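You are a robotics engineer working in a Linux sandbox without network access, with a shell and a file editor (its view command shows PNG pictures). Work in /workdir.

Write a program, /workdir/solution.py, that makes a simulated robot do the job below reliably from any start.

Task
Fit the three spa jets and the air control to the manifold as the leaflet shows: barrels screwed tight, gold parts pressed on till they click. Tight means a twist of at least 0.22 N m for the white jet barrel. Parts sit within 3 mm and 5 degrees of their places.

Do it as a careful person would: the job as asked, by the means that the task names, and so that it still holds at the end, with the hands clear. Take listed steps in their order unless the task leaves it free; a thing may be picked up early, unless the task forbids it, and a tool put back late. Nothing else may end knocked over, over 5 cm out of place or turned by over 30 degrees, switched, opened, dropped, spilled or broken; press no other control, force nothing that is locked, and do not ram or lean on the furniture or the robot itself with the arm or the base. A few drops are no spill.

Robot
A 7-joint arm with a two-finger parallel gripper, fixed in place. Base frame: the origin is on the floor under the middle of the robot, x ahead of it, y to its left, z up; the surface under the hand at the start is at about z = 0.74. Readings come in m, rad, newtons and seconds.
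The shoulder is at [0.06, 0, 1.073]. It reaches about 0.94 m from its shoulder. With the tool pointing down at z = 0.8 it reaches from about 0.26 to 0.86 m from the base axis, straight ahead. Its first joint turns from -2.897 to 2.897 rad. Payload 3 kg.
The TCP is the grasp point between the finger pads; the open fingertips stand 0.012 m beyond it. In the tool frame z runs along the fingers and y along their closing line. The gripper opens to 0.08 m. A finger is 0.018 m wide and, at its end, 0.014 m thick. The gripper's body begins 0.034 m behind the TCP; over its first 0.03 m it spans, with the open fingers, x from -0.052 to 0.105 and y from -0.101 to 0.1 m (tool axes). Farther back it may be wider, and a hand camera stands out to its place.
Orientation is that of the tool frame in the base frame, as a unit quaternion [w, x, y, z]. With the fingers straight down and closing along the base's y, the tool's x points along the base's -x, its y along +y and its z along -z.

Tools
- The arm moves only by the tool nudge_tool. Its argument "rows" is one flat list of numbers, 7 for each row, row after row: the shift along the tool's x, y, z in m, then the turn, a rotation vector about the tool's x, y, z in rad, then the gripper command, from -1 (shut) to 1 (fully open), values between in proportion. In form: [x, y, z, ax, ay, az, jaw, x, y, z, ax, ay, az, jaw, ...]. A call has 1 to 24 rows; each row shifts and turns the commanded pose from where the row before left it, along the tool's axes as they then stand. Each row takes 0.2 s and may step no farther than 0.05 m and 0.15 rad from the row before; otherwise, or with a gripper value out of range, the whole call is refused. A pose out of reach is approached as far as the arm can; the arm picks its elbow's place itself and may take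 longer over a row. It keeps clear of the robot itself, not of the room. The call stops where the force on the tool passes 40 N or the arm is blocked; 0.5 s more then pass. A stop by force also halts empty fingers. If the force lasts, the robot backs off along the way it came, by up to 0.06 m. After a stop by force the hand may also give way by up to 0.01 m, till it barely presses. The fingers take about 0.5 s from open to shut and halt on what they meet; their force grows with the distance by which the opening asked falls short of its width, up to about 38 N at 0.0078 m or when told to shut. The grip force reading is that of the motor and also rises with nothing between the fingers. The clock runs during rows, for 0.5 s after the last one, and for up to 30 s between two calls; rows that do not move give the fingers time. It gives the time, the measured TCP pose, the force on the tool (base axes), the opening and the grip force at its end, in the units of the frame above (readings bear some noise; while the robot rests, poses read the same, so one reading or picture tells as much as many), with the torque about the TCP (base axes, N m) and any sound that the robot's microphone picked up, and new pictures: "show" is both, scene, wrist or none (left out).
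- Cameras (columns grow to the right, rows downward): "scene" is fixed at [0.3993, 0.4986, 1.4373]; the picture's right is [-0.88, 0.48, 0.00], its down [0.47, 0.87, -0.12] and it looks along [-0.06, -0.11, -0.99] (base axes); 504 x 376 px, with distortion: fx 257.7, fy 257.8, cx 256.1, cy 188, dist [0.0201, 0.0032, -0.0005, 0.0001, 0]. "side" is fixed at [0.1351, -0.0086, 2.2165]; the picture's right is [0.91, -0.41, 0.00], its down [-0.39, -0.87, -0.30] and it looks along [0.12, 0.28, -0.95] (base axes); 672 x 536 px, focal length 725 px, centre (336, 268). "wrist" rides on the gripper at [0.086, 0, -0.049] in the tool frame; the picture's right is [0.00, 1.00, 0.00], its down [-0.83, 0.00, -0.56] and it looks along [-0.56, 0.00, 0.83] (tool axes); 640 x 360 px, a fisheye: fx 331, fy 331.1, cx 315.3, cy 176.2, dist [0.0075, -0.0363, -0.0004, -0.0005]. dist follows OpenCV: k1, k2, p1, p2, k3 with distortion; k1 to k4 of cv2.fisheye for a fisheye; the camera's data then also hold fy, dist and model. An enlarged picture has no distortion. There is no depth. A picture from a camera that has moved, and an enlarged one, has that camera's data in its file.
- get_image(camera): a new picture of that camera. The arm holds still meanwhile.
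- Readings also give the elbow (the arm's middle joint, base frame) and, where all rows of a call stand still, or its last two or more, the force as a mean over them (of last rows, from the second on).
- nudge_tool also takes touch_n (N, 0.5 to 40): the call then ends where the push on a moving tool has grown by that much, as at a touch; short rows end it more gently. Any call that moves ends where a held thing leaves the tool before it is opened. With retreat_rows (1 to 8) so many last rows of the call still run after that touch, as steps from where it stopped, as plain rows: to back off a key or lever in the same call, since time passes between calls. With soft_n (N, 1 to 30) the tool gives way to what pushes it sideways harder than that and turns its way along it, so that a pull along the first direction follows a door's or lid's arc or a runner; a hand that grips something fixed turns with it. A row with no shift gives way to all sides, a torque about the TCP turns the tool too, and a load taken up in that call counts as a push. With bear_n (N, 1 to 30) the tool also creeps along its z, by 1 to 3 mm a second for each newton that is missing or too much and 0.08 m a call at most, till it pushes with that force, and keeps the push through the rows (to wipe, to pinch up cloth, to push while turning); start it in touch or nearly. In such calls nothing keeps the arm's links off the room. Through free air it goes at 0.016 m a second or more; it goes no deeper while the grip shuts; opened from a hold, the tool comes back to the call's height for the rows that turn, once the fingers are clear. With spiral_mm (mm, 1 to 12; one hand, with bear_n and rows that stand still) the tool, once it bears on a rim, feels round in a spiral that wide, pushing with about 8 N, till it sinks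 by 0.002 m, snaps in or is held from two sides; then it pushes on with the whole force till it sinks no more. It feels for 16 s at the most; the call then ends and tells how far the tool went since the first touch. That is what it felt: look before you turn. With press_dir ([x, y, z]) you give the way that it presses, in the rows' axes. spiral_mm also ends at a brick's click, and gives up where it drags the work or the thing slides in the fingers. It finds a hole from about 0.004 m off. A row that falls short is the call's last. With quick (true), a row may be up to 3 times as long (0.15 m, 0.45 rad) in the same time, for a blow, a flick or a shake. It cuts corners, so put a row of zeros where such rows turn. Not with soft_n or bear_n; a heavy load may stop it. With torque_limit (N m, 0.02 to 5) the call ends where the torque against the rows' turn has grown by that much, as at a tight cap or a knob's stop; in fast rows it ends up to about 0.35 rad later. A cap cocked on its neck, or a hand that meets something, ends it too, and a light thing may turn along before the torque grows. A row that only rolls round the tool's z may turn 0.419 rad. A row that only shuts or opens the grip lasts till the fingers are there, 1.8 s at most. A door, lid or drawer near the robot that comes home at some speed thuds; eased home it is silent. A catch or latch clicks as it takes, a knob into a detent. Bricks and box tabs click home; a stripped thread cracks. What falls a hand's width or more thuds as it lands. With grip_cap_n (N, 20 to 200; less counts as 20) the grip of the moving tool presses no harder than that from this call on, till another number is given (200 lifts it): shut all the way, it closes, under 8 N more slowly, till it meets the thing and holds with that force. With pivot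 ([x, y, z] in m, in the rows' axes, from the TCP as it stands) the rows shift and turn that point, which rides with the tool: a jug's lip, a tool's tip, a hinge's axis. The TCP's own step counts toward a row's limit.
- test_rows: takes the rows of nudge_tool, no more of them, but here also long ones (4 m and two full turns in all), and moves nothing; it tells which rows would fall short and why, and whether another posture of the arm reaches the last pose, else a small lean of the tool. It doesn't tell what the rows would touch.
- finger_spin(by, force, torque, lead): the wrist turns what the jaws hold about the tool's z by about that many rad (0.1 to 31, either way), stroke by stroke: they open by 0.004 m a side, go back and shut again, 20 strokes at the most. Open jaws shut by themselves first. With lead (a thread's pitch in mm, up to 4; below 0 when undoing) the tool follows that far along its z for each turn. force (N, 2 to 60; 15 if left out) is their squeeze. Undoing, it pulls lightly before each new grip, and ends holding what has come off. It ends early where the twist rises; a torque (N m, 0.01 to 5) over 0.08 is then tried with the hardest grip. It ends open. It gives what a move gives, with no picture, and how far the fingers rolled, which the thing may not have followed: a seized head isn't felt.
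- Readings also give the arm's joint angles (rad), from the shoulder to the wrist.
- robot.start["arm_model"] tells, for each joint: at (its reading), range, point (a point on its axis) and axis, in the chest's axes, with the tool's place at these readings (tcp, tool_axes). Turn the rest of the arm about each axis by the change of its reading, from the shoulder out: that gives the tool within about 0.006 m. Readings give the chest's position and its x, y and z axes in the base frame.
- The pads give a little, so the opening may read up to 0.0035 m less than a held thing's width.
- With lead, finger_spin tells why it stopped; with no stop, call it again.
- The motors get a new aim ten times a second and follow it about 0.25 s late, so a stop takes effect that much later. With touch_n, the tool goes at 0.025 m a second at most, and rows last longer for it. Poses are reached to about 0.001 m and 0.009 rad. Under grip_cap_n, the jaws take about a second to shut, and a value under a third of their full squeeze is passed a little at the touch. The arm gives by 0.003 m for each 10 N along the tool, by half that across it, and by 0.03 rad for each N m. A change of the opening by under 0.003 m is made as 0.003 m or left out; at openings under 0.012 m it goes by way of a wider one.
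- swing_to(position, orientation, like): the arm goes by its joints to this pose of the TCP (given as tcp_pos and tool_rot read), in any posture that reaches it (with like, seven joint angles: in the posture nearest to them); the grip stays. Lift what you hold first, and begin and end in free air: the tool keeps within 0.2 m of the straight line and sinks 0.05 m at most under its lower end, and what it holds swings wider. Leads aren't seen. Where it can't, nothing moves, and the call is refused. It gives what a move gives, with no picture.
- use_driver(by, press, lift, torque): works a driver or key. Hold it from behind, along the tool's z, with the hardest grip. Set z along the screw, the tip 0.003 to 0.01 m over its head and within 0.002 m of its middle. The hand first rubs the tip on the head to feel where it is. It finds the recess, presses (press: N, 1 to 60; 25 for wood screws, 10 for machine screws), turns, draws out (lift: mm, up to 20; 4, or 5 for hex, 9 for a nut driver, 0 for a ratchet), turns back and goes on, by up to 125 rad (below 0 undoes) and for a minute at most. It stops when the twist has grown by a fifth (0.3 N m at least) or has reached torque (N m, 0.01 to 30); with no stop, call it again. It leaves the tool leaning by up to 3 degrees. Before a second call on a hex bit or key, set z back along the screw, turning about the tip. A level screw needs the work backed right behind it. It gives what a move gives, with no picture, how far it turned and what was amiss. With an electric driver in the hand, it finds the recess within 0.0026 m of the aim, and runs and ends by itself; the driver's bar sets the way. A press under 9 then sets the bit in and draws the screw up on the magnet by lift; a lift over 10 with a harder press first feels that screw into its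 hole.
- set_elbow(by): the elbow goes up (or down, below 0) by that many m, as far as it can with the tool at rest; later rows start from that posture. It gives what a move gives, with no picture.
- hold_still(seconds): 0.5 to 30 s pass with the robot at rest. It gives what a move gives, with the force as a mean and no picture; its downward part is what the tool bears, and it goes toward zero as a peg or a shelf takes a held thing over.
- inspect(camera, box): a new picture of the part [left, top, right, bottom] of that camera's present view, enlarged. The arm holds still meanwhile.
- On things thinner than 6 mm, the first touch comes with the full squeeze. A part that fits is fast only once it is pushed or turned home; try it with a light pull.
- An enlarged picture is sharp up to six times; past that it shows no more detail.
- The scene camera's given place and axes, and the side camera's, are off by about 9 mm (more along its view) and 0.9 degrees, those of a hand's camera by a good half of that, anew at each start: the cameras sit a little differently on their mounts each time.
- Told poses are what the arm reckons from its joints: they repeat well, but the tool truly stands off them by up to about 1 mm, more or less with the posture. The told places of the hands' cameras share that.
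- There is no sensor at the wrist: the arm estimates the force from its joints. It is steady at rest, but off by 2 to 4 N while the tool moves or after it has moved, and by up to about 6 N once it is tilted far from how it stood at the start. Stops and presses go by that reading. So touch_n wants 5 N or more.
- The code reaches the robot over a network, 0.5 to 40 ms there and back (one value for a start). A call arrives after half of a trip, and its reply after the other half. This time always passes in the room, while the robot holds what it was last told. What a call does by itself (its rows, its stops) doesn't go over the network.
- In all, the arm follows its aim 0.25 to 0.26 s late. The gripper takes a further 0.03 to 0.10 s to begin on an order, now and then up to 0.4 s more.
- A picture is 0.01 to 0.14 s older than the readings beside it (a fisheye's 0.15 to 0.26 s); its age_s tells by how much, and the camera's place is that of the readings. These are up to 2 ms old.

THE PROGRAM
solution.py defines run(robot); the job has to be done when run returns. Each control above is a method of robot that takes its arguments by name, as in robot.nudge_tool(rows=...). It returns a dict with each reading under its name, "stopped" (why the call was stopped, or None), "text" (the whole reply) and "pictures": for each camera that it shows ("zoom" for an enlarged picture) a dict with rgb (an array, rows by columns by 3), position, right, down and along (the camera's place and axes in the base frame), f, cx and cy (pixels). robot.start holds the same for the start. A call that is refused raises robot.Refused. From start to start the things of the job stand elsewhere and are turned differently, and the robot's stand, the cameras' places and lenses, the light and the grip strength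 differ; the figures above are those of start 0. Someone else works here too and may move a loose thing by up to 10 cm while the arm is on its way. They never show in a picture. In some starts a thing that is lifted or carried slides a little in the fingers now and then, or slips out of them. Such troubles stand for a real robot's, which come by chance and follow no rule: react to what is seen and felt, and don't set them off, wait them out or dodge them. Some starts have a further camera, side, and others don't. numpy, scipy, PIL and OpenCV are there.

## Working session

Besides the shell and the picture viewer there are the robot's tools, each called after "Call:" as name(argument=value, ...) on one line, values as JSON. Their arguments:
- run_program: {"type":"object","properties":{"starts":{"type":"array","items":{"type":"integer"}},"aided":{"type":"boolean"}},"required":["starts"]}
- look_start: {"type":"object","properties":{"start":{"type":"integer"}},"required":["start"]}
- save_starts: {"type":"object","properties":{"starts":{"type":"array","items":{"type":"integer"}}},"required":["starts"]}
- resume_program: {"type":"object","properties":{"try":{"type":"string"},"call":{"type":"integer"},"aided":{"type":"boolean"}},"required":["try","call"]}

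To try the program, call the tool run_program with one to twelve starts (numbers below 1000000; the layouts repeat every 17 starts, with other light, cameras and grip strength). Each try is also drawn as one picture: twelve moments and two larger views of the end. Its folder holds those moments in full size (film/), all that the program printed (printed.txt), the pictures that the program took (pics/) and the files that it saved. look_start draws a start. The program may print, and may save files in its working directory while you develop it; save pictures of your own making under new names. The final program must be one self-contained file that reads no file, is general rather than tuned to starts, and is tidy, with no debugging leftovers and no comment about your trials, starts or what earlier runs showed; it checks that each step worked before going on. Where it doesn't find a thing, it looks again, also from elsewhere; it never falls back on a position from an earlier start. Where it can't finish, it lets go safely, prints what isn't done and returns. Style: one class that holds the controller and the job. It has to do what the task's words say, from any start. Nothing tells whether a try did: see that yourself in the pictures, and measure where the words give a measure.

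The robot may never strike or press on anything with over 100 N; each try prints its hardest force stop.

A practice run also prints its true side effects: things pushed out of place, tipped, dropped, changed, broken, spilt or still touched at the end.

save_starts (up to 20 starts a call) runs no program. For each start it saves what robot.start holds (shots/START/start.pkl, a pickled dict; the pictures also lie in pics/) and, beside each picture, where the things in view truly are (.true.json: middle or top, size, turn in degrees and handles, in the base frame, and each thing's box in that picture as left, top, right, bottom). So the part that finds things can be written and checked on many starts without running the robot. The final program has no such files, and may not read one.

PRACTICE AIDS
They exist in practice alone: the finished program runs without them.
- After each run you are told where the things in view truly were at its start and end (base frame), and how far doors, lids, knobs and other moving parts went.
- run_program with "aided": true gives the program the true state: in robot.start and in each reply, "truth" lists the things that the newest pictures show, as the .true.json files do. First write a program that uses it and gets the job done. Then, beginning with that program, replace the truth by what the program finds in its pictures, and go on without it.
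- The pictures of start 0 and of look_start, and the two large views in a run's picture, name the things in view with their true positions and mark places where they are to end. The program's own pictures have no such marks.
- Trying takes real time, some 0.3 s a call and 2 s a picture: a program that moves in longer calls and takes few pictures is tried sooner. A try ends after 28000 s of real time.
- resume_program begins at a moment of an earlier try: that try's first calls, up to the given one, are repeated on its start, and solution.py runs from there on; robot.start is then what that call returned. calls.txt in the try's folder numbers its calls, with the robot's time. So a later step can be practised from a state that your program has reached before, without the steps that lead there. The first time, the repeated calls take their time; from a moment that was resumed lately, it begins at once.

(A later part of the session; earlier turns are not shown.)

```bash
cd /workdir; ls; ls dev | head -100; wc -l dev/sol.py; sed -n 1,260p dev/sol.py
```

```text
__pycache__
dev
pics
runs
shots
solution.py
start0
__pycache__
ba.npy
base.py
c1.py
cal.pkl
drop.py
drop2.py
e1.py
e2.py
e3.py
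e4.py
e5.py
e5lib.py
e6.py
g1.py
g2.py
g3.py
g4.py
g5.py
lg.sh
mk.sh
mont.py
off.py
p1.py
p2.py
p2b.py
ph.py
sol.py
sol_half.py
sol_mid.py
sol_v1.py
sol_v2.py
sol_v3.py
sol_v4.py
sol_v5.py
st.pkl
sum.py
t1.py
t10.py
t11.py
t12.py
t2.py
t20.py
t21.py
t22.py
t23.py
t3.log
t3.py
t4.py
t5.py
t6.py
t7.py
t8.py
t9.py
tail.py
v1.py
vz.py
x.py
1751 dev/sol.py
"""Fits three spa jets and the air control to the manifold, guided by the wrist camera.

A pose is the array [x, y, z, yaw, pitch] of the TCP. At pitch 0 the fingers point down and the
wrist camera looks toward the yaw; a positive pitch raises the camera's side of the hand.
"""
from contextlib import suppress
from functools import partial
from itertools import product
from types import SimpleNamespace as Record

import cv2
import numpy as np
from scipy.optimize import least_squares
from scipy.spatial.transform import Rotation

MM = 0.001
UP = np.array([0.0, 0.0, 1.0])

# Half sections in mm, as (radius, height over the foot, 1 where the edge shows as a crease).
SECTIONS = {
    "port": [(10.5, 0, 0), (15.05, 0, 1), (15.05, 18.6, 0), (14.1, 20.1, 1), (11.5, 20.1, 1),
             (10.5, 19.1, 1)],
    "gasket": [(15.5, 0, 0), (23, 0, 0), (23, 4, 1), (15.5, 4, 1)],
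    "nozzle": [(4, 0, 1), (9.3, 0, 1), (10, 0.7, 0), (10, 11.7, 0), (13.5, 11.7, 0),
               (13.5, 14.7, 1), (7.5, 16.2, 0), (7.25, 28.8, 1), (4, 28.8, 1)],
    "barrel": [(15.5, 0, 1), (22.5, 0, 1), (22.5, 33.5, 0), (22.1, 35.4, 1), (19.1, 35.4, 0),
               (19.1, 44.6, 0), (18.1, 45.7, 1), (11.5, 45.7, 0), (10.5, 44.6, 1),
               (10.5, 33.7, 0), (15.5, 33.7, 0)],
    "spout": [(5.45, 0, 1), (8.8, 0, 1), (10, 1.2, 0), (10, 7, 0), (13.1, 8.1, 0), (14, 14.6, 0),
              (12.6, 19, 0), (7.5, 25.1, 0), (7.5, 33.1, 1), (5.45, 33.1, 1)],
    "ring": [(20.5, 0, 1), (28.6, 0, 1), (28.6, 13, 0), (26.1, 21.6, 1), (13.2, 25.4, 1),
             (13.3, 22.2, 0), (19.5, 10, 0)],
    "spool": [(0, 0, 0), (9.3, 0, 1), (10, 0.8, 0), (10, 15.5, 0), (14, 15.5, 0), (14, 27.2, 1),
              (4, 27.2, 0), (4, 39, 0), (3, 40, 1), (0, 40, 0)],
    "cap": [(4.5, 0, 1), (18, 0, 1), (20.1, 2.5, 0), (20.1, 14.5, 0), (17.1, 22, 1), (0, 23, 0),
            (0, 13, 0), (4.5, 13, 0)],
}
# Per part: its colour, then in mm: the width gripped, the TCP's height over the foot in that
# grip, the height of the widest place, and the foot's height over the plate when it is home.
PARTS = {
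    "gasket": ("black", 46, 3, 2, 0),
    "nozzle": ("blue", 15, 29.5, 13, 8.2),
    "barrel": ("pale", 45, 28, 22, 4),
    "spout": ("pale", 15, 37.5, 14.6, 42),
    "ring": ("gold", 57, 14.5, 7, 40),
    "spool": ("red", 28, 29.5, 21, 4.6),
    "cap": ("gold", 40, 15, 8, 32),
}
JETS, AIR = (1, 2, 3), 0
STEPS = [(kind, port) for kind in ("gasket", "nozzle", "barrel", "spout", "ring") for port in JETS]
STEPS += [("spool", AIR), ("cap", AIR)]

TABLE_GUESS = 0.74
PLATE_HEIGHT, PLATE_HALF, PORT_PITCH = 0.062, (0.168, 0.046), 0.082
# The manifold's plate, pipe, tabs and legs: (way along, half length, half width, top, bottom).
MANIFOLD = [(0, *PLATE_HALF, PLATE_HEIGHT, 0.057), (0, 0.15, 0.018, 0.057, 0.008), (0, 0.198, 0.014, 0.008, 0),
            (-0.157, 0.008, 0.039, 0.057, 0), (0.157, 0.008, 0.039, 0.057, 0)]
STRIP_HEIGHT, PEG_HEIGHT, PEG_PITCH = 0.008, 0.018, 0.08
LEAFLET_HALF, LEAFLET_DEPTH, LEAFLET_HEIGHT, LEAFLET_LEAN = 0.213, 0.195, 0.29, 0.577
THREAD_PITCH, THREAD_TRAVEL, TIGHT = 2.0, 0.006, 0.32
# The opening at which the pads about touch a gasket from outside, and the least grip force that tells a touch.
LIGHT_GRIP, TOUCH_FORCE = 0.0457, 0.3
# A gasket's width when squashed from outside, and the opening that squashes it.
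GASKET_SQUASHED, SQUASH_GRIP = 0.022, 0.0125
# Its wall's width between flat pads, the opening that holds it lightly, and that grip's way off its middle.
WALL_WIDTH, WALL_GRIP, WALL_OFFSET = 0.0104, 0.006, 0.0178
# The share of a part's edges that must show: upright on the table, in any attitude, and in the fingers or on a port.
SURE, STUDIED, SEATED = 0.55, 0.5, 0.62
ATTEMPTS = 12
# How freely a part may shift (m) along and turn (rad) about three axes to meet a picture's edges.
UPRIGHT = (0.01, 0.01, 1e-5, 1e-5, 1e-5, 1e-5)
STANDING = (0.01, 0.01, 0.001, 1e-5, 1e-5, 1e-5)
LOOSE = (0.01, 0.01, 0.005, 0.2, 0.2, 0.2)
IN_HAND = (0.002, 0.0005, 0.004, 0.01, 0.1, 1e-5)
ON_PORT = (0.0007, 0.0007, 0.01, 0.03, 0.03, 1e-5)
FITTING_LEAN, SETTING_PITCH = 0.42, (-0.5, 0.88)

# The hand in tool axes, as boxes (x0, x1, y0, y1, z0, z1) in mm; a finger's y is from its pad.
FINGER = [(-9, 9, 0, 14, -2, 12), (-10, 10, 0, 20, -12, -2), (-11, 11, 0, 26, -34, -12)]
BODY = [(-21, 21, -101, 101, -45, -34), (-30, 30, -101, 101, -100, -45),
        (-52, -30, -32, 32, -81, -45), (30, 73, -14, 14, -83, -58), (73, 108, -14, 14, -83, -50),
        (-48, 48, -48, 48, -230, -100)]
SHOULDER = np.array([0.06, 0.0, 1.073])
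UPPER_ARM, FOREARM, FOREARM_KINK = 0.3266, 0.3928, 0.2116
# Limits for the wrist's way from the shoulder, the last joint's angle and the TCP's way from the base axis.
ARM_SPAN, ROLL_RANGE, NEAREST = (0.23, 0.712), (-3.4, 1.8), 0.29
VIEW_LIMIT = 0.3


class Setback(Exception):
    """An attempt went wrong in a way that a new attempt may mend."""


class Unfinished(Exception):
    """The job can't go on."""


class SpaJetFitter:
    """The controller and the job."""

    def __init__(self, robot):
        self.robot = robot
        self.heard = ""
        self.take_reading(robot.start)
        self.aim = self.pose[:3], self.rot
        self.opening = 0.08
        self.held = None
        wrist = robot.start["pictures"]["wrist"]
        axes = np.array([wrist["right"], wrist["down"], wrist["along"]]).T
        self.lens = Record(axes=self.rot.T @ axes, f=wrist["f"], size=wrist["rgb"].shape[1::-1],
                           centre=np.array([wrist["cx"], wrist["cy"]]))
        self.mount = np.r_[(wrist["position"] - self.pose[:3]) @ axes, 0, 0, 0]
        self.finger, self.body = self.box_points(FINGER), self.box_points(BODY)
        self.ball = self.unit(np.array(list(product((-1.0, 0, 1), (-1, 0, 1), (-1, 0)))))
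        self.shapes = {kind: self.make_shape(kind) for kind in SECTIONS}
        self.table = TABLE_GUESS
        self.heading = 0.0
        self.ports = self.leaflet = self.strip = self.table_edge = None
        self.table_hue = self.white_hue = None
        self.things, self.fitted = [], []
        self.astray = None  # where a part was last felt before it went its own way
        self.focus = None  # round where the next part is looked for
        self.looks = None  # the looks still to be taken in the search for a part
        self.phantoms = []  # the places where a close look showed no part
        self.snags = []  # the places of parts that gave trouble in this step
        self.bumps = []  # the poses that the arm couldn't get to in this step
        self.upset = set()  # the kinds of which a part may not be upright

    # ---------------------------------------------------------------- geometry

    @staticmethod
    def unit(vector):
        return vector / (np.linalg.norm(vector, axis=-1, keepdims=True) + 1e-12)

    @staticmethod
    def level(angle):
        """The horizontal unit vector at this heading."""
        return np.array([np.cos(angle), np.sin(angle), 0.0])

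    @staticmethod
    def orient(yaw, pitch):
        c, s, cp, sp = np.cos(yaw), np.sin(yaw), np.cos(pitch), np.sin(pitch)
        return np.array([[-c * cp, -s, -c * sp], [-s * cp, c, -s * sp], [sp, 0, -cp]])

    @staticmethod
    def wrap(angle, near):
        """The same angle, counted within half a turn of another."""
        return near + (angle - near + np.pi) % (2 * np.pi) - np.pi

    @staticmethod
    def azimuth(point):
        return np.arctan2(point[1], point[0] - SHOULDER[0])

    @staticmethod
    def box_points(boxes):
        """Points spread over the faces of these boxes."""
        clouds = []
        for box in boxes:
            low, high = np.array(box[::2]), np.array(box[1::2])
            step = 10 if high[2] > -60 else 24
            ticks = [np.linspace(a, b, int(np.ceil((b - a) / step)) + 1) for a, b in zip(low, high)]
            cloud = np.array(list(product(*ticks)))
            clouds.append(cloud[((cloud == low) | (cloud == high)).any(1)])
        return np.vstack(clouds) * MM

    def frame(self, axis):
        """Three rows of a frame whose last row is this axis."""
        side = self.unit(np.cross(np.eye(3)[np.abs(axis).argmin()], axis))
        return np.array([side, np.cross(axis, side), axis])

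    @staticmethod
    def raster(layers):
        """A map, in cells of 0.1 mm, of the inside of sections given as (kind, lift in m)."""
        solid = np.zeros((850, 400), np.uint8)
        for kind, lift in layers:
            section = np.array(SECTIONS[kind])[:, :2] + [0, 5 + lift / MM]
            cv2.fillPoly(solid, [np.round(section * 10).astype(np.int32)], 1)
        solid[[0, -1]] = 0
        return cv2.erode(solid, np.ones((5, 5), np.uint8))

    @staticmethod
    def within(solid, points):
        """Which points, given from the foot of an upright section, lie inside its map."""
        row, column = points[..., 2] * 1e4 + 50.5, np.hypot(points[..., 0], points[..., 1]) * 1e4 + 0.5
        return solid[np.clip(row.astype(int), 0, len(solid) - 1), np.minimum(column.astype(int), 399)] > 0

    def make_shape(self, kind):
        section = np.array(SECTIONS[kind], float)
        shape = Record(kind=kind, section=section[:, :2] * MM, crease=section[:, 2] > 0,
                       solid=self.raster([(kind, 0)]))
        shape.radius, shape.height = shape.section.max(0)
        shape.tipping = np.arctan2(shape.section[shape.section[:, 1] == 0, 0].max(), 0.48 * shape.height)
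        if kind in PARTS:
            shape.colour = PARTS[kind][0]
            shape.width, shape.grip, shape.waist, shape.seat = np.array(PARTS[kind][1:]) * MM
        return shape

    @staticmethod
    def underside(shape, axis):
        """How far a part with this axis reaches below the middle of its foot."""
        radius, height = shape.section.T
        return np.max(radius * np.hypot(*axis[:2]) - height * axis[2])

    def skin(self, shape, foot, axis):
        """Points on a part, in circles through the corners of its section."""
        turn = np.linspace(0, 2 * np.pi, 24, endpoint=False)
        circles = [np.c_[r * np.cos(turn), r * np.sin(turn), np.full(24, z)] for r, z in shape.section]
        return foot + np.vstack(circles) @ self.frame(axis)

    def rest_tilts(self, shape):
        """The tilts at which a part can lie still on a level surface."""
        both = np.vstack([shape.section, shape.section * [-1, 1]]).astype(np.float32)
        hull = cv2.convexHull(both)[:, 0]
        sides = np.roll(hull, -1, 0) - hull
        middle = np.array([0, 0.48 * shape.height])
        share = ((middle - hull) * sides).sum(1) / (sides ** 2).sum(1)
        tilts = np.abs(np.arctan2(sides[:, 1], sides[:, 0]))
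        long = np.linalg.norm(sides, axis=1) > 3.5 * MM
        return np.unique(np.round(tilts[long & (np.abs(share - 0.5) < 1.0)], 3))

    def manifold_point(self, along, ahead=0.0, height=0.0):
        """A point by its way toward the jets' end, toward the labels' side and over the table."""
        middle = np.r_[self.ports.mean(0)[:2], self.table + height]
        return middle + along * self.level(self.heading) + ahead * self.level(self.heading + np.pi / 2)

    # ---------------------------------------------------------------- clearance

    def stack_blocks(self):
        """The ports and what is fitted to them, as blocks.

        A block is a rounded upright box: (x, y, heading, half length, half width, rounding, top, bottom).
        """
        plate = self.ports[0, 2]
        return [(*self.ports[port, :2], 0, 0, 0, shape.radius, plate + seat + shape.height, plate)
                for port in range(4) for shape, seat in self.stack(port)]

    def manifold_blocks(self):
        return [(*self.manifold_point(along)[:2], self.heading, length, width, 0, self.table + top, self.table + bottom)
                for along, length, width, top, bottom in MANIFOLD]

    def strip_blocks(self):
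        """The gaskets' strip and its pegs."""
        if self.strip is None:
            return []
        middle, heading = self.strip
        pegs = [(*peg[:2], 0, 0, 0, radius, peg[2] + top, 0)
                for peg in self.pegs() for radius, top in ((0.018, 0), (0.0145, 0.005))]
        return [(*middle[:2], heading, 0.112, 0.032, 0, self.table + STRIP_HEIGHT, 0)] + pegs

    def leaflet_blocks(self):
        """The leaning leaflet and its stand, as a flight of steps."""
        if self.leaflet is None:
            return []
        foot, heading = self.leaflet
        heights = np.linspace(0, LEAFLET_HEIGHT, 16)
        blocks = []
        for low, high in zip(heights, heights[1:]):
            front = low * LEAFLET_LEAN
            middle = foot + (front + LEAFLET_DEPTH) / 2 * self.level(heading - np.pi / 2)
            blocks.append((*middle[:2], heading, LEAFLET_HALF, (LEAFLET_DEPTH - front) / 2, 0.006,
```

```bash
cd /workdir; sed -n 260,620p dev/sol.py
```

```text
            blocks.append((*middle[:2], heading, LEAFLET_HALF, (LEAFLET_DEPTH - front) / 2, 0.006,
                           self.table + high, self.table))
        return blocks

    def obstacles(self, without=()):
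        """All that the hand must keep off; until the table is mapped, all below the leaflet's top."""
        if self.table_edge is None:
            return np.array([(0, 0, 0, 2, 2, 0, self.table + LEAFLET_HEIGHT, 0)])
        blocks = self.stack_blocks() + self.manifold_blocks() + self.strip_blocks() + self.leaflet_blocks()
        blocks += [self.block(thing) for thing in self.things if all(thing is not other for other in without)]
        return np.array(blocks)

    def block(self, thing):
        """The block that holds a loose part."""
        shape = thing.shape
        spread = shape.radius if thing.sure and thing.axis[2] > 0.99 else (
            np.hypot(shape.radius, shape.height / 2) + (0 if thing.sure else 0.004))
        return *self.middle(thing)[:2], 0, 0, 0, spread, thing.foot[2] + self.underside(shape, -thing.axis), 0

    @staticmethod
    def middle(thing):
        return thing.foot + thing.axis * thing.shape.height / 2

    @staticmethod
    def gaps(points, blocks):
        """The horizontal distance from each point to each block, below 0 inside it."""
        dx, dy = points[:, :1] - blocks[:, 0], points[:, 1:2] - blocks[:, 1]
        c, s = np.cos(blocks[:, 2]), np.sin(blocks[:, 2])
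        beyond = np.abs([dx * c + dy * s, dy * c - dx * s]) - blocks.T[3:5, None]
        return np.hypot(*np.maximum(beyond, 0)) + np.minimum(beyond.max(0), 0) - blocks[:, 5]

    def beneath(self, point, blocks):
        """Which blocks stand under a point or round it."""
        return (self.gaps(point[None], blocks)[0] <= 0) & (blocks[:, 7] < point[2])

    def in_manifold(self, points):
        """Which points lie inside the manifold or a part that is fitted to it."""
        blocks, heights = np.array(self.manifold_blocks()), points[:, 2:]
        inside = ((self.gaps(points, blocks) <= 0) & (heights < blocks[:, 6] - MM) & (heights > blocks[:, 7])).any(1)
        for port, place in enumerate(self.ports):
            inside |= self.within(self.raster([(shape.kind, seat) for shape, seat in self.stack(port)]), points - place)
        return inside

    def wrist(self, pose):
        """Where the arm's wrist joint stands for this pose."""
        along = self.orient(*pose[3:])[:, 2]
        inward = -self.level(self.azimuth(pose))
        return pose[:3] - 0.207 * along + 0.088 * self.unit(inward - along * (inward @ along))

    def posture(self, pose):
        """With the elbow up: the arm's span, the last joint's angle, and whether the tilt would wind the arm up."""
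        wrist, along = self.wrist(pose), self.orient(*pose[3:])[:, 2]
        span, azimuth = np.linalg.norm(wrist - SHOULDER), self.azimuth(wrist)
        corner = np.arccos(np.clip((FOREARM ** 2 + span ** 2 - UPPER_ARM ** 2) / (2 * FOREARM * span), -1, 1))
        slope = np.arcsin((wrist - SHOULDER)[2] / span) - corner - FOREARM_KINK
        bend = slope - np.arctan2(along[2], along @ self.level(azimuth))
        twist = np.arctan2(along @ self.level(azimuth - np.pi / 2), np.sin(max(bend, 0.2)))
        return span, azimuth - pose[3] + twist * np.cos(bend), abs(pose[4]) > 0.13 and (bend < 0.2 or abs(twist) > 1.05)

    def reachable(self, pose):
        span, roll, _ = self.posture(pose)
        return (ARM_SPAN[0] < span < ARM_SPAN[1] and ROLL_RANGE[0] < roll < ROLL_RANGE[1] and np.hypot(*pose[:2]) > NEAREST
                and not any((np.abs(pose - bump) < [0.05, 0.05, 0.03, 0.4, 0.2]).all() for bump in self.bumps))

    def handy(self, pose):
        return self.reachable(pose) and not self.posture(pose)[2]

    def within_reach(self, pose):
        """The pose, tilted less, drawn in or pushed out as far as the arm needs."""
        for _ in range(8):
            span, _, twisted = self.posture(pose)
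            outward = max(NEAREST - np.hypot(*pose[:2]), ARM_SPAN[0] - span, -0.005) + 0.005
            outward -= 1.2 * max(span - ARM_SPAN[1], 0)
            if abs(outward) < MM and not twisted:
                break
            pose = pose + np.r_[outward * self.level(self.azimuth(pose)), 0, -0.25 * pose[4] * twisted]
        return pose

    def hand(self, pose, opening):
        """Points on the hand, the wrist and the forearm, which bulges to its left, at this pose."""
        finger, rot, wrist = self.finger + [0, opening / 2, 0], self.orient(*pose[3:]), self.wrist(pose)
        left = self.level(self.azimuth(wrist) + np.pi / 2)
        bulge = wrist + 0.07 * self.unit(left - rot[:, 2] * (left @ rot[:, 2]))
        arm = [radius * self.ball + end + share * (SHOULDER - wrist)
               for end, radius in ((wrist, 0.068), (bulge, 0.06)) for share in (0, 0.1, 0.2, 0.3)]
        return np.vstack([np.vstack([finger, finger * [1, -1, 1], self.body]) @ rot.T + pose[:3], *arm])

    def clearance(self, pose, opening, blocks):
        """The hand's least distance from the blocks; room overhead counts threefold."""
        points = self.hand(pose, opening)
        if min(points[:, 2].min(), points[2 * len(self.finger):, 2].min() - 0.004) < self.table + 0.5 * MM:
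            return -1.0
        blocks = blocks[self.gaps(points[::7], blocks).min(0) < 0.12]
        points = points[points[:, 2] < blocks[:, 6].max(initial=0) + 0.02]
        over = np.maximum(3 * (points[:, 2:] - blocks[:, 6]), blocks[:, 7] - points[:, 2:])
        return np.maximum(self.gaps(points, blocks), over).min(initial=0.06)

    def safe_height(self, pose, blocks, margin):
        """The least TCP height at this place that keeps the hand and its load clear."""
        points = self.hand(pose, self.opening)
        if self.held is not None:
            rot, held = self.orient(*pose[3:]), self.held
            points = np.vstack([points, self.skin(held.shape, pose[:3] + rot @ held.foot, rot @ held.axis)])
        blocks = blocks[self.gaps(points[::7], blocks).min(0) < 0.12]
        tops = np.where(self.gaps(points, blocks) < margin, blocks[:, 6], 0).max(1, initial=self.table)
        return pose[2] + (tops - points[:, 2]).max() + margin

    # ---------------------------------------------------------------- motion

    def take_reading(self, reply):
        w, x, y, z = reply["tool_rot"]
        self.rot = Rotation.from_quat([x, y, z, w]).as_matrix()
        position = np.array(reply["tcp_pos"])
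        yaw = self.wrap(np.arctan2(-self.rot[0, 1], self.rot[1, 1]),
                        self.azimuth(position) - reply["joint angles"][6])
        self.pose = np.r_[position, yaw, np.arctan2(self.rot[2, 0], -self.rot[2, 2])]
        self.width, self.squeeze = reply["grip_width"], reply["gripper_force"]
        self.wound_up = abs(reply["joint angles"][2]) > 1.9 or "out of reach" in reply["text"]
        self.heard += " ".join(line for line in reply["text"].splitlines() if line.startswith("heard"))
        return reply

    def rows(self, legs, speed):
        """The rows that lead from the commanded pose along each leg, a pose or a chain of poses."""
        (position, rot), jaw = self.aim, self.jaw()
        last = np.r_[position, self.pose[3:]]
        skew = Rotation.from_matrix(rot.T @ self.orient(*last[3:])).as_rotvec()
        count = int(np.linalg.norm(skew) / 0.13 + 0.88)
        rows = [[0, 0, 0, *skew / count, jaw] for _ in range(count)]
        rot = self.orient(*last[3:]) if count else rot
        for leg in legs:
            chain = np.vstack([last, leg])
            steps = np.diff(chain, axis=0)
            ticks = np.r_[0, np.cumsum(np.maximum(np.linalg.norm(steps[:, :3], axis=1) / (0.2 * speed),
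                                                  np.linalg.norm(steps[:, 3:], axis=1) / 0.13) + 1e-9)]
            for tick in np.linspace(0, ticks[-1], int(ticks[-1]) + 2)[1:]:
                last = np.array([np.interp(tick, ticks, column) for column in chain.T])
                turned = self.orient(*last[3:])
                rows.append([*(last[:3] - position) @ rot, *Rotation.from_matrix(rot.T @ turned).as_rotvec(), jaw])
                position, rot = last[:3], turned
        return rows

    def send(self, rows, **options):
        """Runs rows; tells why they were stopped, if they were."""
        for first in range(0, len(rows), 24):
            reply = self.take_reading(
                self.robot.nudge_tool(rows=np.ravel(rows[first:first + 24]).tolist(), **options))
            if reply["stopped"] or "short" in reply["text"]:
                self.aim = self.pose[:3], self.rot
                stopped = reply["stopped"] or "a row fell short"
                if "left the tool" in stopped:
                    self.take_reading(self.robot.hold_still(seconds=0.5))
                self.check_grip()
                return stopped
            self.check_grip()
        return None

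    def gripping(self):
        """Whether something keeps the fingers from closing as far as they were told."""
        return self.width > self.opening + 0.0013

    def check_grip(self):
        """Notices a slip; that of a gasket held from outside doesn't show in the opening, only in pictures."""
        if self.held is not None and not self.held.soft and not self.gripping():
            kind, self.held, self.astray = self.held.shape.kind, None, self.pose[:3].copy()
            raise Setback(f"the {kind} slipped out of the fingers")

    def jaw(self):
        return self.opening / 0.04 - 1

    def still(self, count=1):
        return [[0, 0, 0, 0, 0, 0, self.jaw()]] * count

    def move(self, *legs, speed=0.24, **options):
        """Follows the legs; tells whether the hand arrived."""
        stopped = self.send(self.rows(legs, speed) + self.still(0 if options else 2), **options)
        goal = np.atleast_2d(legs[-1])[-1]
        rot = self.orient(*goal[3:])
        miss, twist = self.pose[:3] - goal[:3], Rotation.from_matrix(self.rot @ rot.T).as_rotvec()
        arrived = not stopped and np.linalg.norm(miss) < 4 * MM and np.linalg.norm(twist) < 0.04
        self.aim = self.pose[:3], self.rot
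        if arrived:
            self.aim = goal[:3] + 0.3 * miss, Rotation.from_rotvec(0.3 * twist).as_matrix() @ rot
        return arrived

    def set_opening(self, opening):
        self.opening = float(np.clip(opening, 0, 0.08))
        for _ in range(3):
            if not self.send(self.still()):
                break

    @staticmethod
    def raised(pose, by):
        return pose + [0, 0, by, 0, 0]

    def over(self, floor, pose):
        """The pose, raised if the fingertips would come within a millimetre of this height."""
        tips = pose[2] - 0.012 * np.cos(pose[4]) - 0.009 * abs(np.sin(pose[4]))
        return self.raised(pose, max(floor + MM - tips, 0))

    def route(self, goal, lift=0.0):
        """The lowest short way to the goal, raised by the lift, as legs: straight up, across, straight down."""
        blocks = self.obstacles()
        start, best = self.pose, None
        for detour in (0.0, 0.08, 0.16):
            length = np.linalg.norm((goal - start)[:2])
            count = int(max(length / 0.02, np.linalg.norm((goal - start)[3:]) / 0.12)) + 2
            share = np.linspace(0, 1, count)[:, None]
            way = start + share * (goal - start)
            way[:, :3] += detour * np.minimum(4 * np.minimum(share, 1 - share), 1) * self.level(
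                self.heading + np.pi / 2)
            way[:, 2] = min(start[2], goal[2])
            for _ in range(2):
                way[1:-1] = np.array([self.within_reach(pose) for pose in way])[1:-1]
                need = np.array([max(self.safe_height(pose, blocks, 0.02), pose[2]) for pose in way])
                need[[0, -1]] = np.maximum(need[[0, -1]], [start[2], goal[2]])
                steps = np.diff(way, axis=0)
                run = np.r_[0, np.cumsum(np.maximum(np.hypot(*steps.T[:2]), 0.15 * np.hypot(*steps.T[3:])))]
                way[:, 2] = (need - 1.2 * np.abs(run - run[:, None])).max(1)
                if all(map(self.handy, way[1:-1])):
                    break
            excess = way[:, 2].max() - max(start[2], goal[2])
            cost = run[-1] + 4 * excess
            if best is None or cost < best[0]:
                best = cost, way
            if excess < 0.05:
                break
        way = self.raised(best[1], lift)
        return way[0], way, goal

    def unwind(self):
        """Lifts the hand over everything and swings the arm back into its plain posture, elbow up."""
        height = self.table + LEAFLET_HEIGHT + 0.07
        self.move(self.raised(self.pose, max(height - self.pose[2], 0)))
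        azimuth = self.azimuth(self.pose)
        roll = np.clip(azimuth - self.pose[3], -2.5, 1.0)
        position = np.r_[(SHOULDER + 0.48 * self.level(azimuth))[:2], height]
        orientation = np.roll(Rotation.from_matrix(self.orient(azimuth - roll, 0)).as_quat(), 1)
        self.take_reading(self.robot.swing_to(position=position.tolist(), orientation=orientation.tolist(),
                                              like=[float(azimuth), -0.2, 0, 2.25, 0, 1.1, float(roll)]))
        self.aim = self.pose[:3], self.rot
        self.check_grip()

    def travel(self, goal):
        """Goes to a pose; if it is stopped on its way, it tries a higher one."""
        for lift in (0, 0.03, 0.06):
            if self.wound_up:
                self.unwind()
            if self.move(*self.route(goal, lift), speed=0.24 if self.held is None else 0.11):
                return
        self.bumps.append(goal)
        self.move(self.raised(self.pose, 0.05), touch_n=15)
        raise Setback("the hand didn't get to its place")

    # ---------------------------------------------------------------- pictures

    def camera(self, picture, mount=None):
        """The place and axes of the camera that took the picture."""
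        if picture.tcp is None:
            return picture.eye, picture.axes
        mount = self.mount if mount is None else mount
        return (picture.tcp + picture.axes @ mount[:3],
                picture.axes @ Rotation.from_rotvec(mount[3:]).as_matrix())

    def project(self, picture, points, mount=None):
        eye, axes = self.camera(picture, mount)
        rays = (points - eye) @ axes
        return picture.centre + picture.f * rays[..., :2] / np.maximum(rays[..., 2:], 1e-3)

    def scale(self, picture, point):
        """Pixels per metre at this point."""
        eye, axes = self.camera(picture)
        return picture.f / ((point - eye) @ axes[:, 2])

    def in_view(self, picture, points, border=2):
        """Which points lie in the picture and clear of the fingers."""
        pixels = self.project(picture, points)
        inside = ((pixels > border) & (pixels < np.array(picture.rgb.shape[1::-1]) - border)).all(-1)
        return inside & ((picture.tcp is None) | (pixels[..., 1] < picture.centre[1] + VIEW_LIMIT * picture.f))

    @staticmethod
    def sample(image, pixels):
        pixels = pixels.astype(np.float32)
        return cv2.remap(image, pixels[..., 0], pixels[..., 1], cv2.INTER_LINEAR,
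                         borderMode=cv2.BORDER_REPLICATE)

    @staticmethod
    def develop(shot, tcp=None):
        """A picture with its camera, its hues and its edge strengths by direction."""
        rgb = shot["rgb"].astype(np.float32)
        soft = cv2.GaussianBlur(np.sqrt(rgb + 8), (0, 0), 1.0)
        grain = max(0.06, 2 * np.median(np.linalg.norm(np.gradient(soft, axis=1), axis=2)))
        dy, dx = np.gradient(cv2.resize(soft, None, fx=0.5, fy=0.5, interpolation=cv2.INTER_AREA), axis=(0, 1))
        full = np.sqrt((dx ** 2 + dy ** 2).sum(2)) + 1e-6
        ridges = [np.minimum(full / (4 * grain), 1)
                  * (np.linalg.norm(dx * np.cos(a) + dy * np.sin(a), axis=2) / full) ** 8
                  for a in np.arange(8) * np.pi / 8]
        red, green, blue = np.log(soft ** 2).transpose(2, 0, 1)
        axes = Rotation.from_matrix(np.array([shot["right"], shot["down"], shot["along"]]).T)
        return Record(rgb=rgb, soft=soft, grain=grain, ridges=np.array(ridges, np.float32),
                      hues=np.dstack([red - green, blue - green, green]), tcp=tcp,
                      eye=np.array(shot["position"]), axes=axes.as_matrix(), f=shot["f"],
                      centre=np.array([shot["cx"], shot["cy"]]))

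    def shoot(self, point=None, half_size=None):
        """An enlarged wrist picture of what lies round a point, or of the whole view."""
        pixel, half = self.lens.centre - [0, 33], 240
        if point is not None:
            ray = self.unit((point - self.pose[:3]) @ self.rot @ self.lens.axes - self.mount[:3])
            pixel = self.lens.centre + self.lens.f * np.arccos(ray[2]) * self.unit(ray[:2])
            distance = np.linalg.norm((point - self.pose[:3]) @ self.rot @ self.lens.axes - self.mount[:3])
            half = self.lens.f * np.arctan2(half_size, distance)
        pixel = np.clip(pixel, 8, np.array(self.lens.size) - 8)
        half = np.minimum(half, np.minimum(pixel, self.lens.size - pixel))
        reply = self.robot.inspect(camera="wrist", box=[int(v) for v in (*pixel - half, *pixel + half)])
        return self.develop(reply["pictures"]["zoom"], self.pose[:3].copy())

    def view_pose(self, point, yaw, pitch, rise, distance):
        """The pose from which the point shows so far above the camera's axis, at this distance."""
        axes = self.orient(yaw, pitch) @ self.lens.axes
        eye = point - distance * (axes @ [0, -np.sin(rise), np.cos(rise)])
        return np.r_[eye - axes @ self.mount[:3], yaw, pitch]

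    def eye(self, pose):
        return pose[:3] + self.orient(*pose[3:]) @ self.lens.axes @ self.mount[:3]

    def screening(self, point, pose, blocks):
        """How much the blocks crowd the camera's sight of a point from this pose: 0 if not, 1 and more if they hide it."""
        blocks = blocks[~self.beneath(point, blocks)]
        line = point + np.linspace(0, 1, 70)[:, None] * (self.eye(pose) - point)
        level = (line[:, 2:] < blocks[:, 6]) & (line[:, 2:] > blocks[:, 7])
        room = np.where(level, self.gaps(line, blocks), 1).min(initial=0.02)
        return 1 - room / 0.02 + 3 * (room <= 0)

    @staticmethod
    def cheapest(options, penalty):
        """Of options (cost, choice), the choice whose cost and penalty add up to the least."""
        best, least = None, np.inf
        for cost, choice in sorted(options, key=lambda option: option[0]):
            if cost >= least:
                break
            total = cost + penalty(choice)
            if total < least:
                best, least = choice, total
        return best

    def go_look(self, point, yaw, pitch=0.0, distance=0.2, like=UP, unlike=None):
        """Moves to a clear view of the point, with the hand turned and the camera placed about as asked."""
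        options = []
        for turn, tilt, rise, more in product(np.arange(-6, 7) * np.pi / 6, (pitch, 0, 0.3, 0.6, -0.3),
                                              (0.38, 0.2, 0.0, -0.12), (0, 0.05)):
            pose = self.view_pose(point, yaw + turn, tilt, rise, distance + more)
            if self.handy(pose):
                sight = self.unit(self.eye(pose) - point)
                cost = np.arccos(sight @ like) + 0.6 * abs(turn) + 1.5 * abs(tilt - pitch) + 2 * more
                if unlike is None or sight @ unlike < np.cos(0.45):
                    options.append((cost, pose))
        blocks = self.obstacles()

        def penalty(pose):
            roomy = self.clearance(pose, self.opening, blocks) > 0.025
            return 0.8 * self.screening(point, pose, blocks) if roomy else np.inf
```

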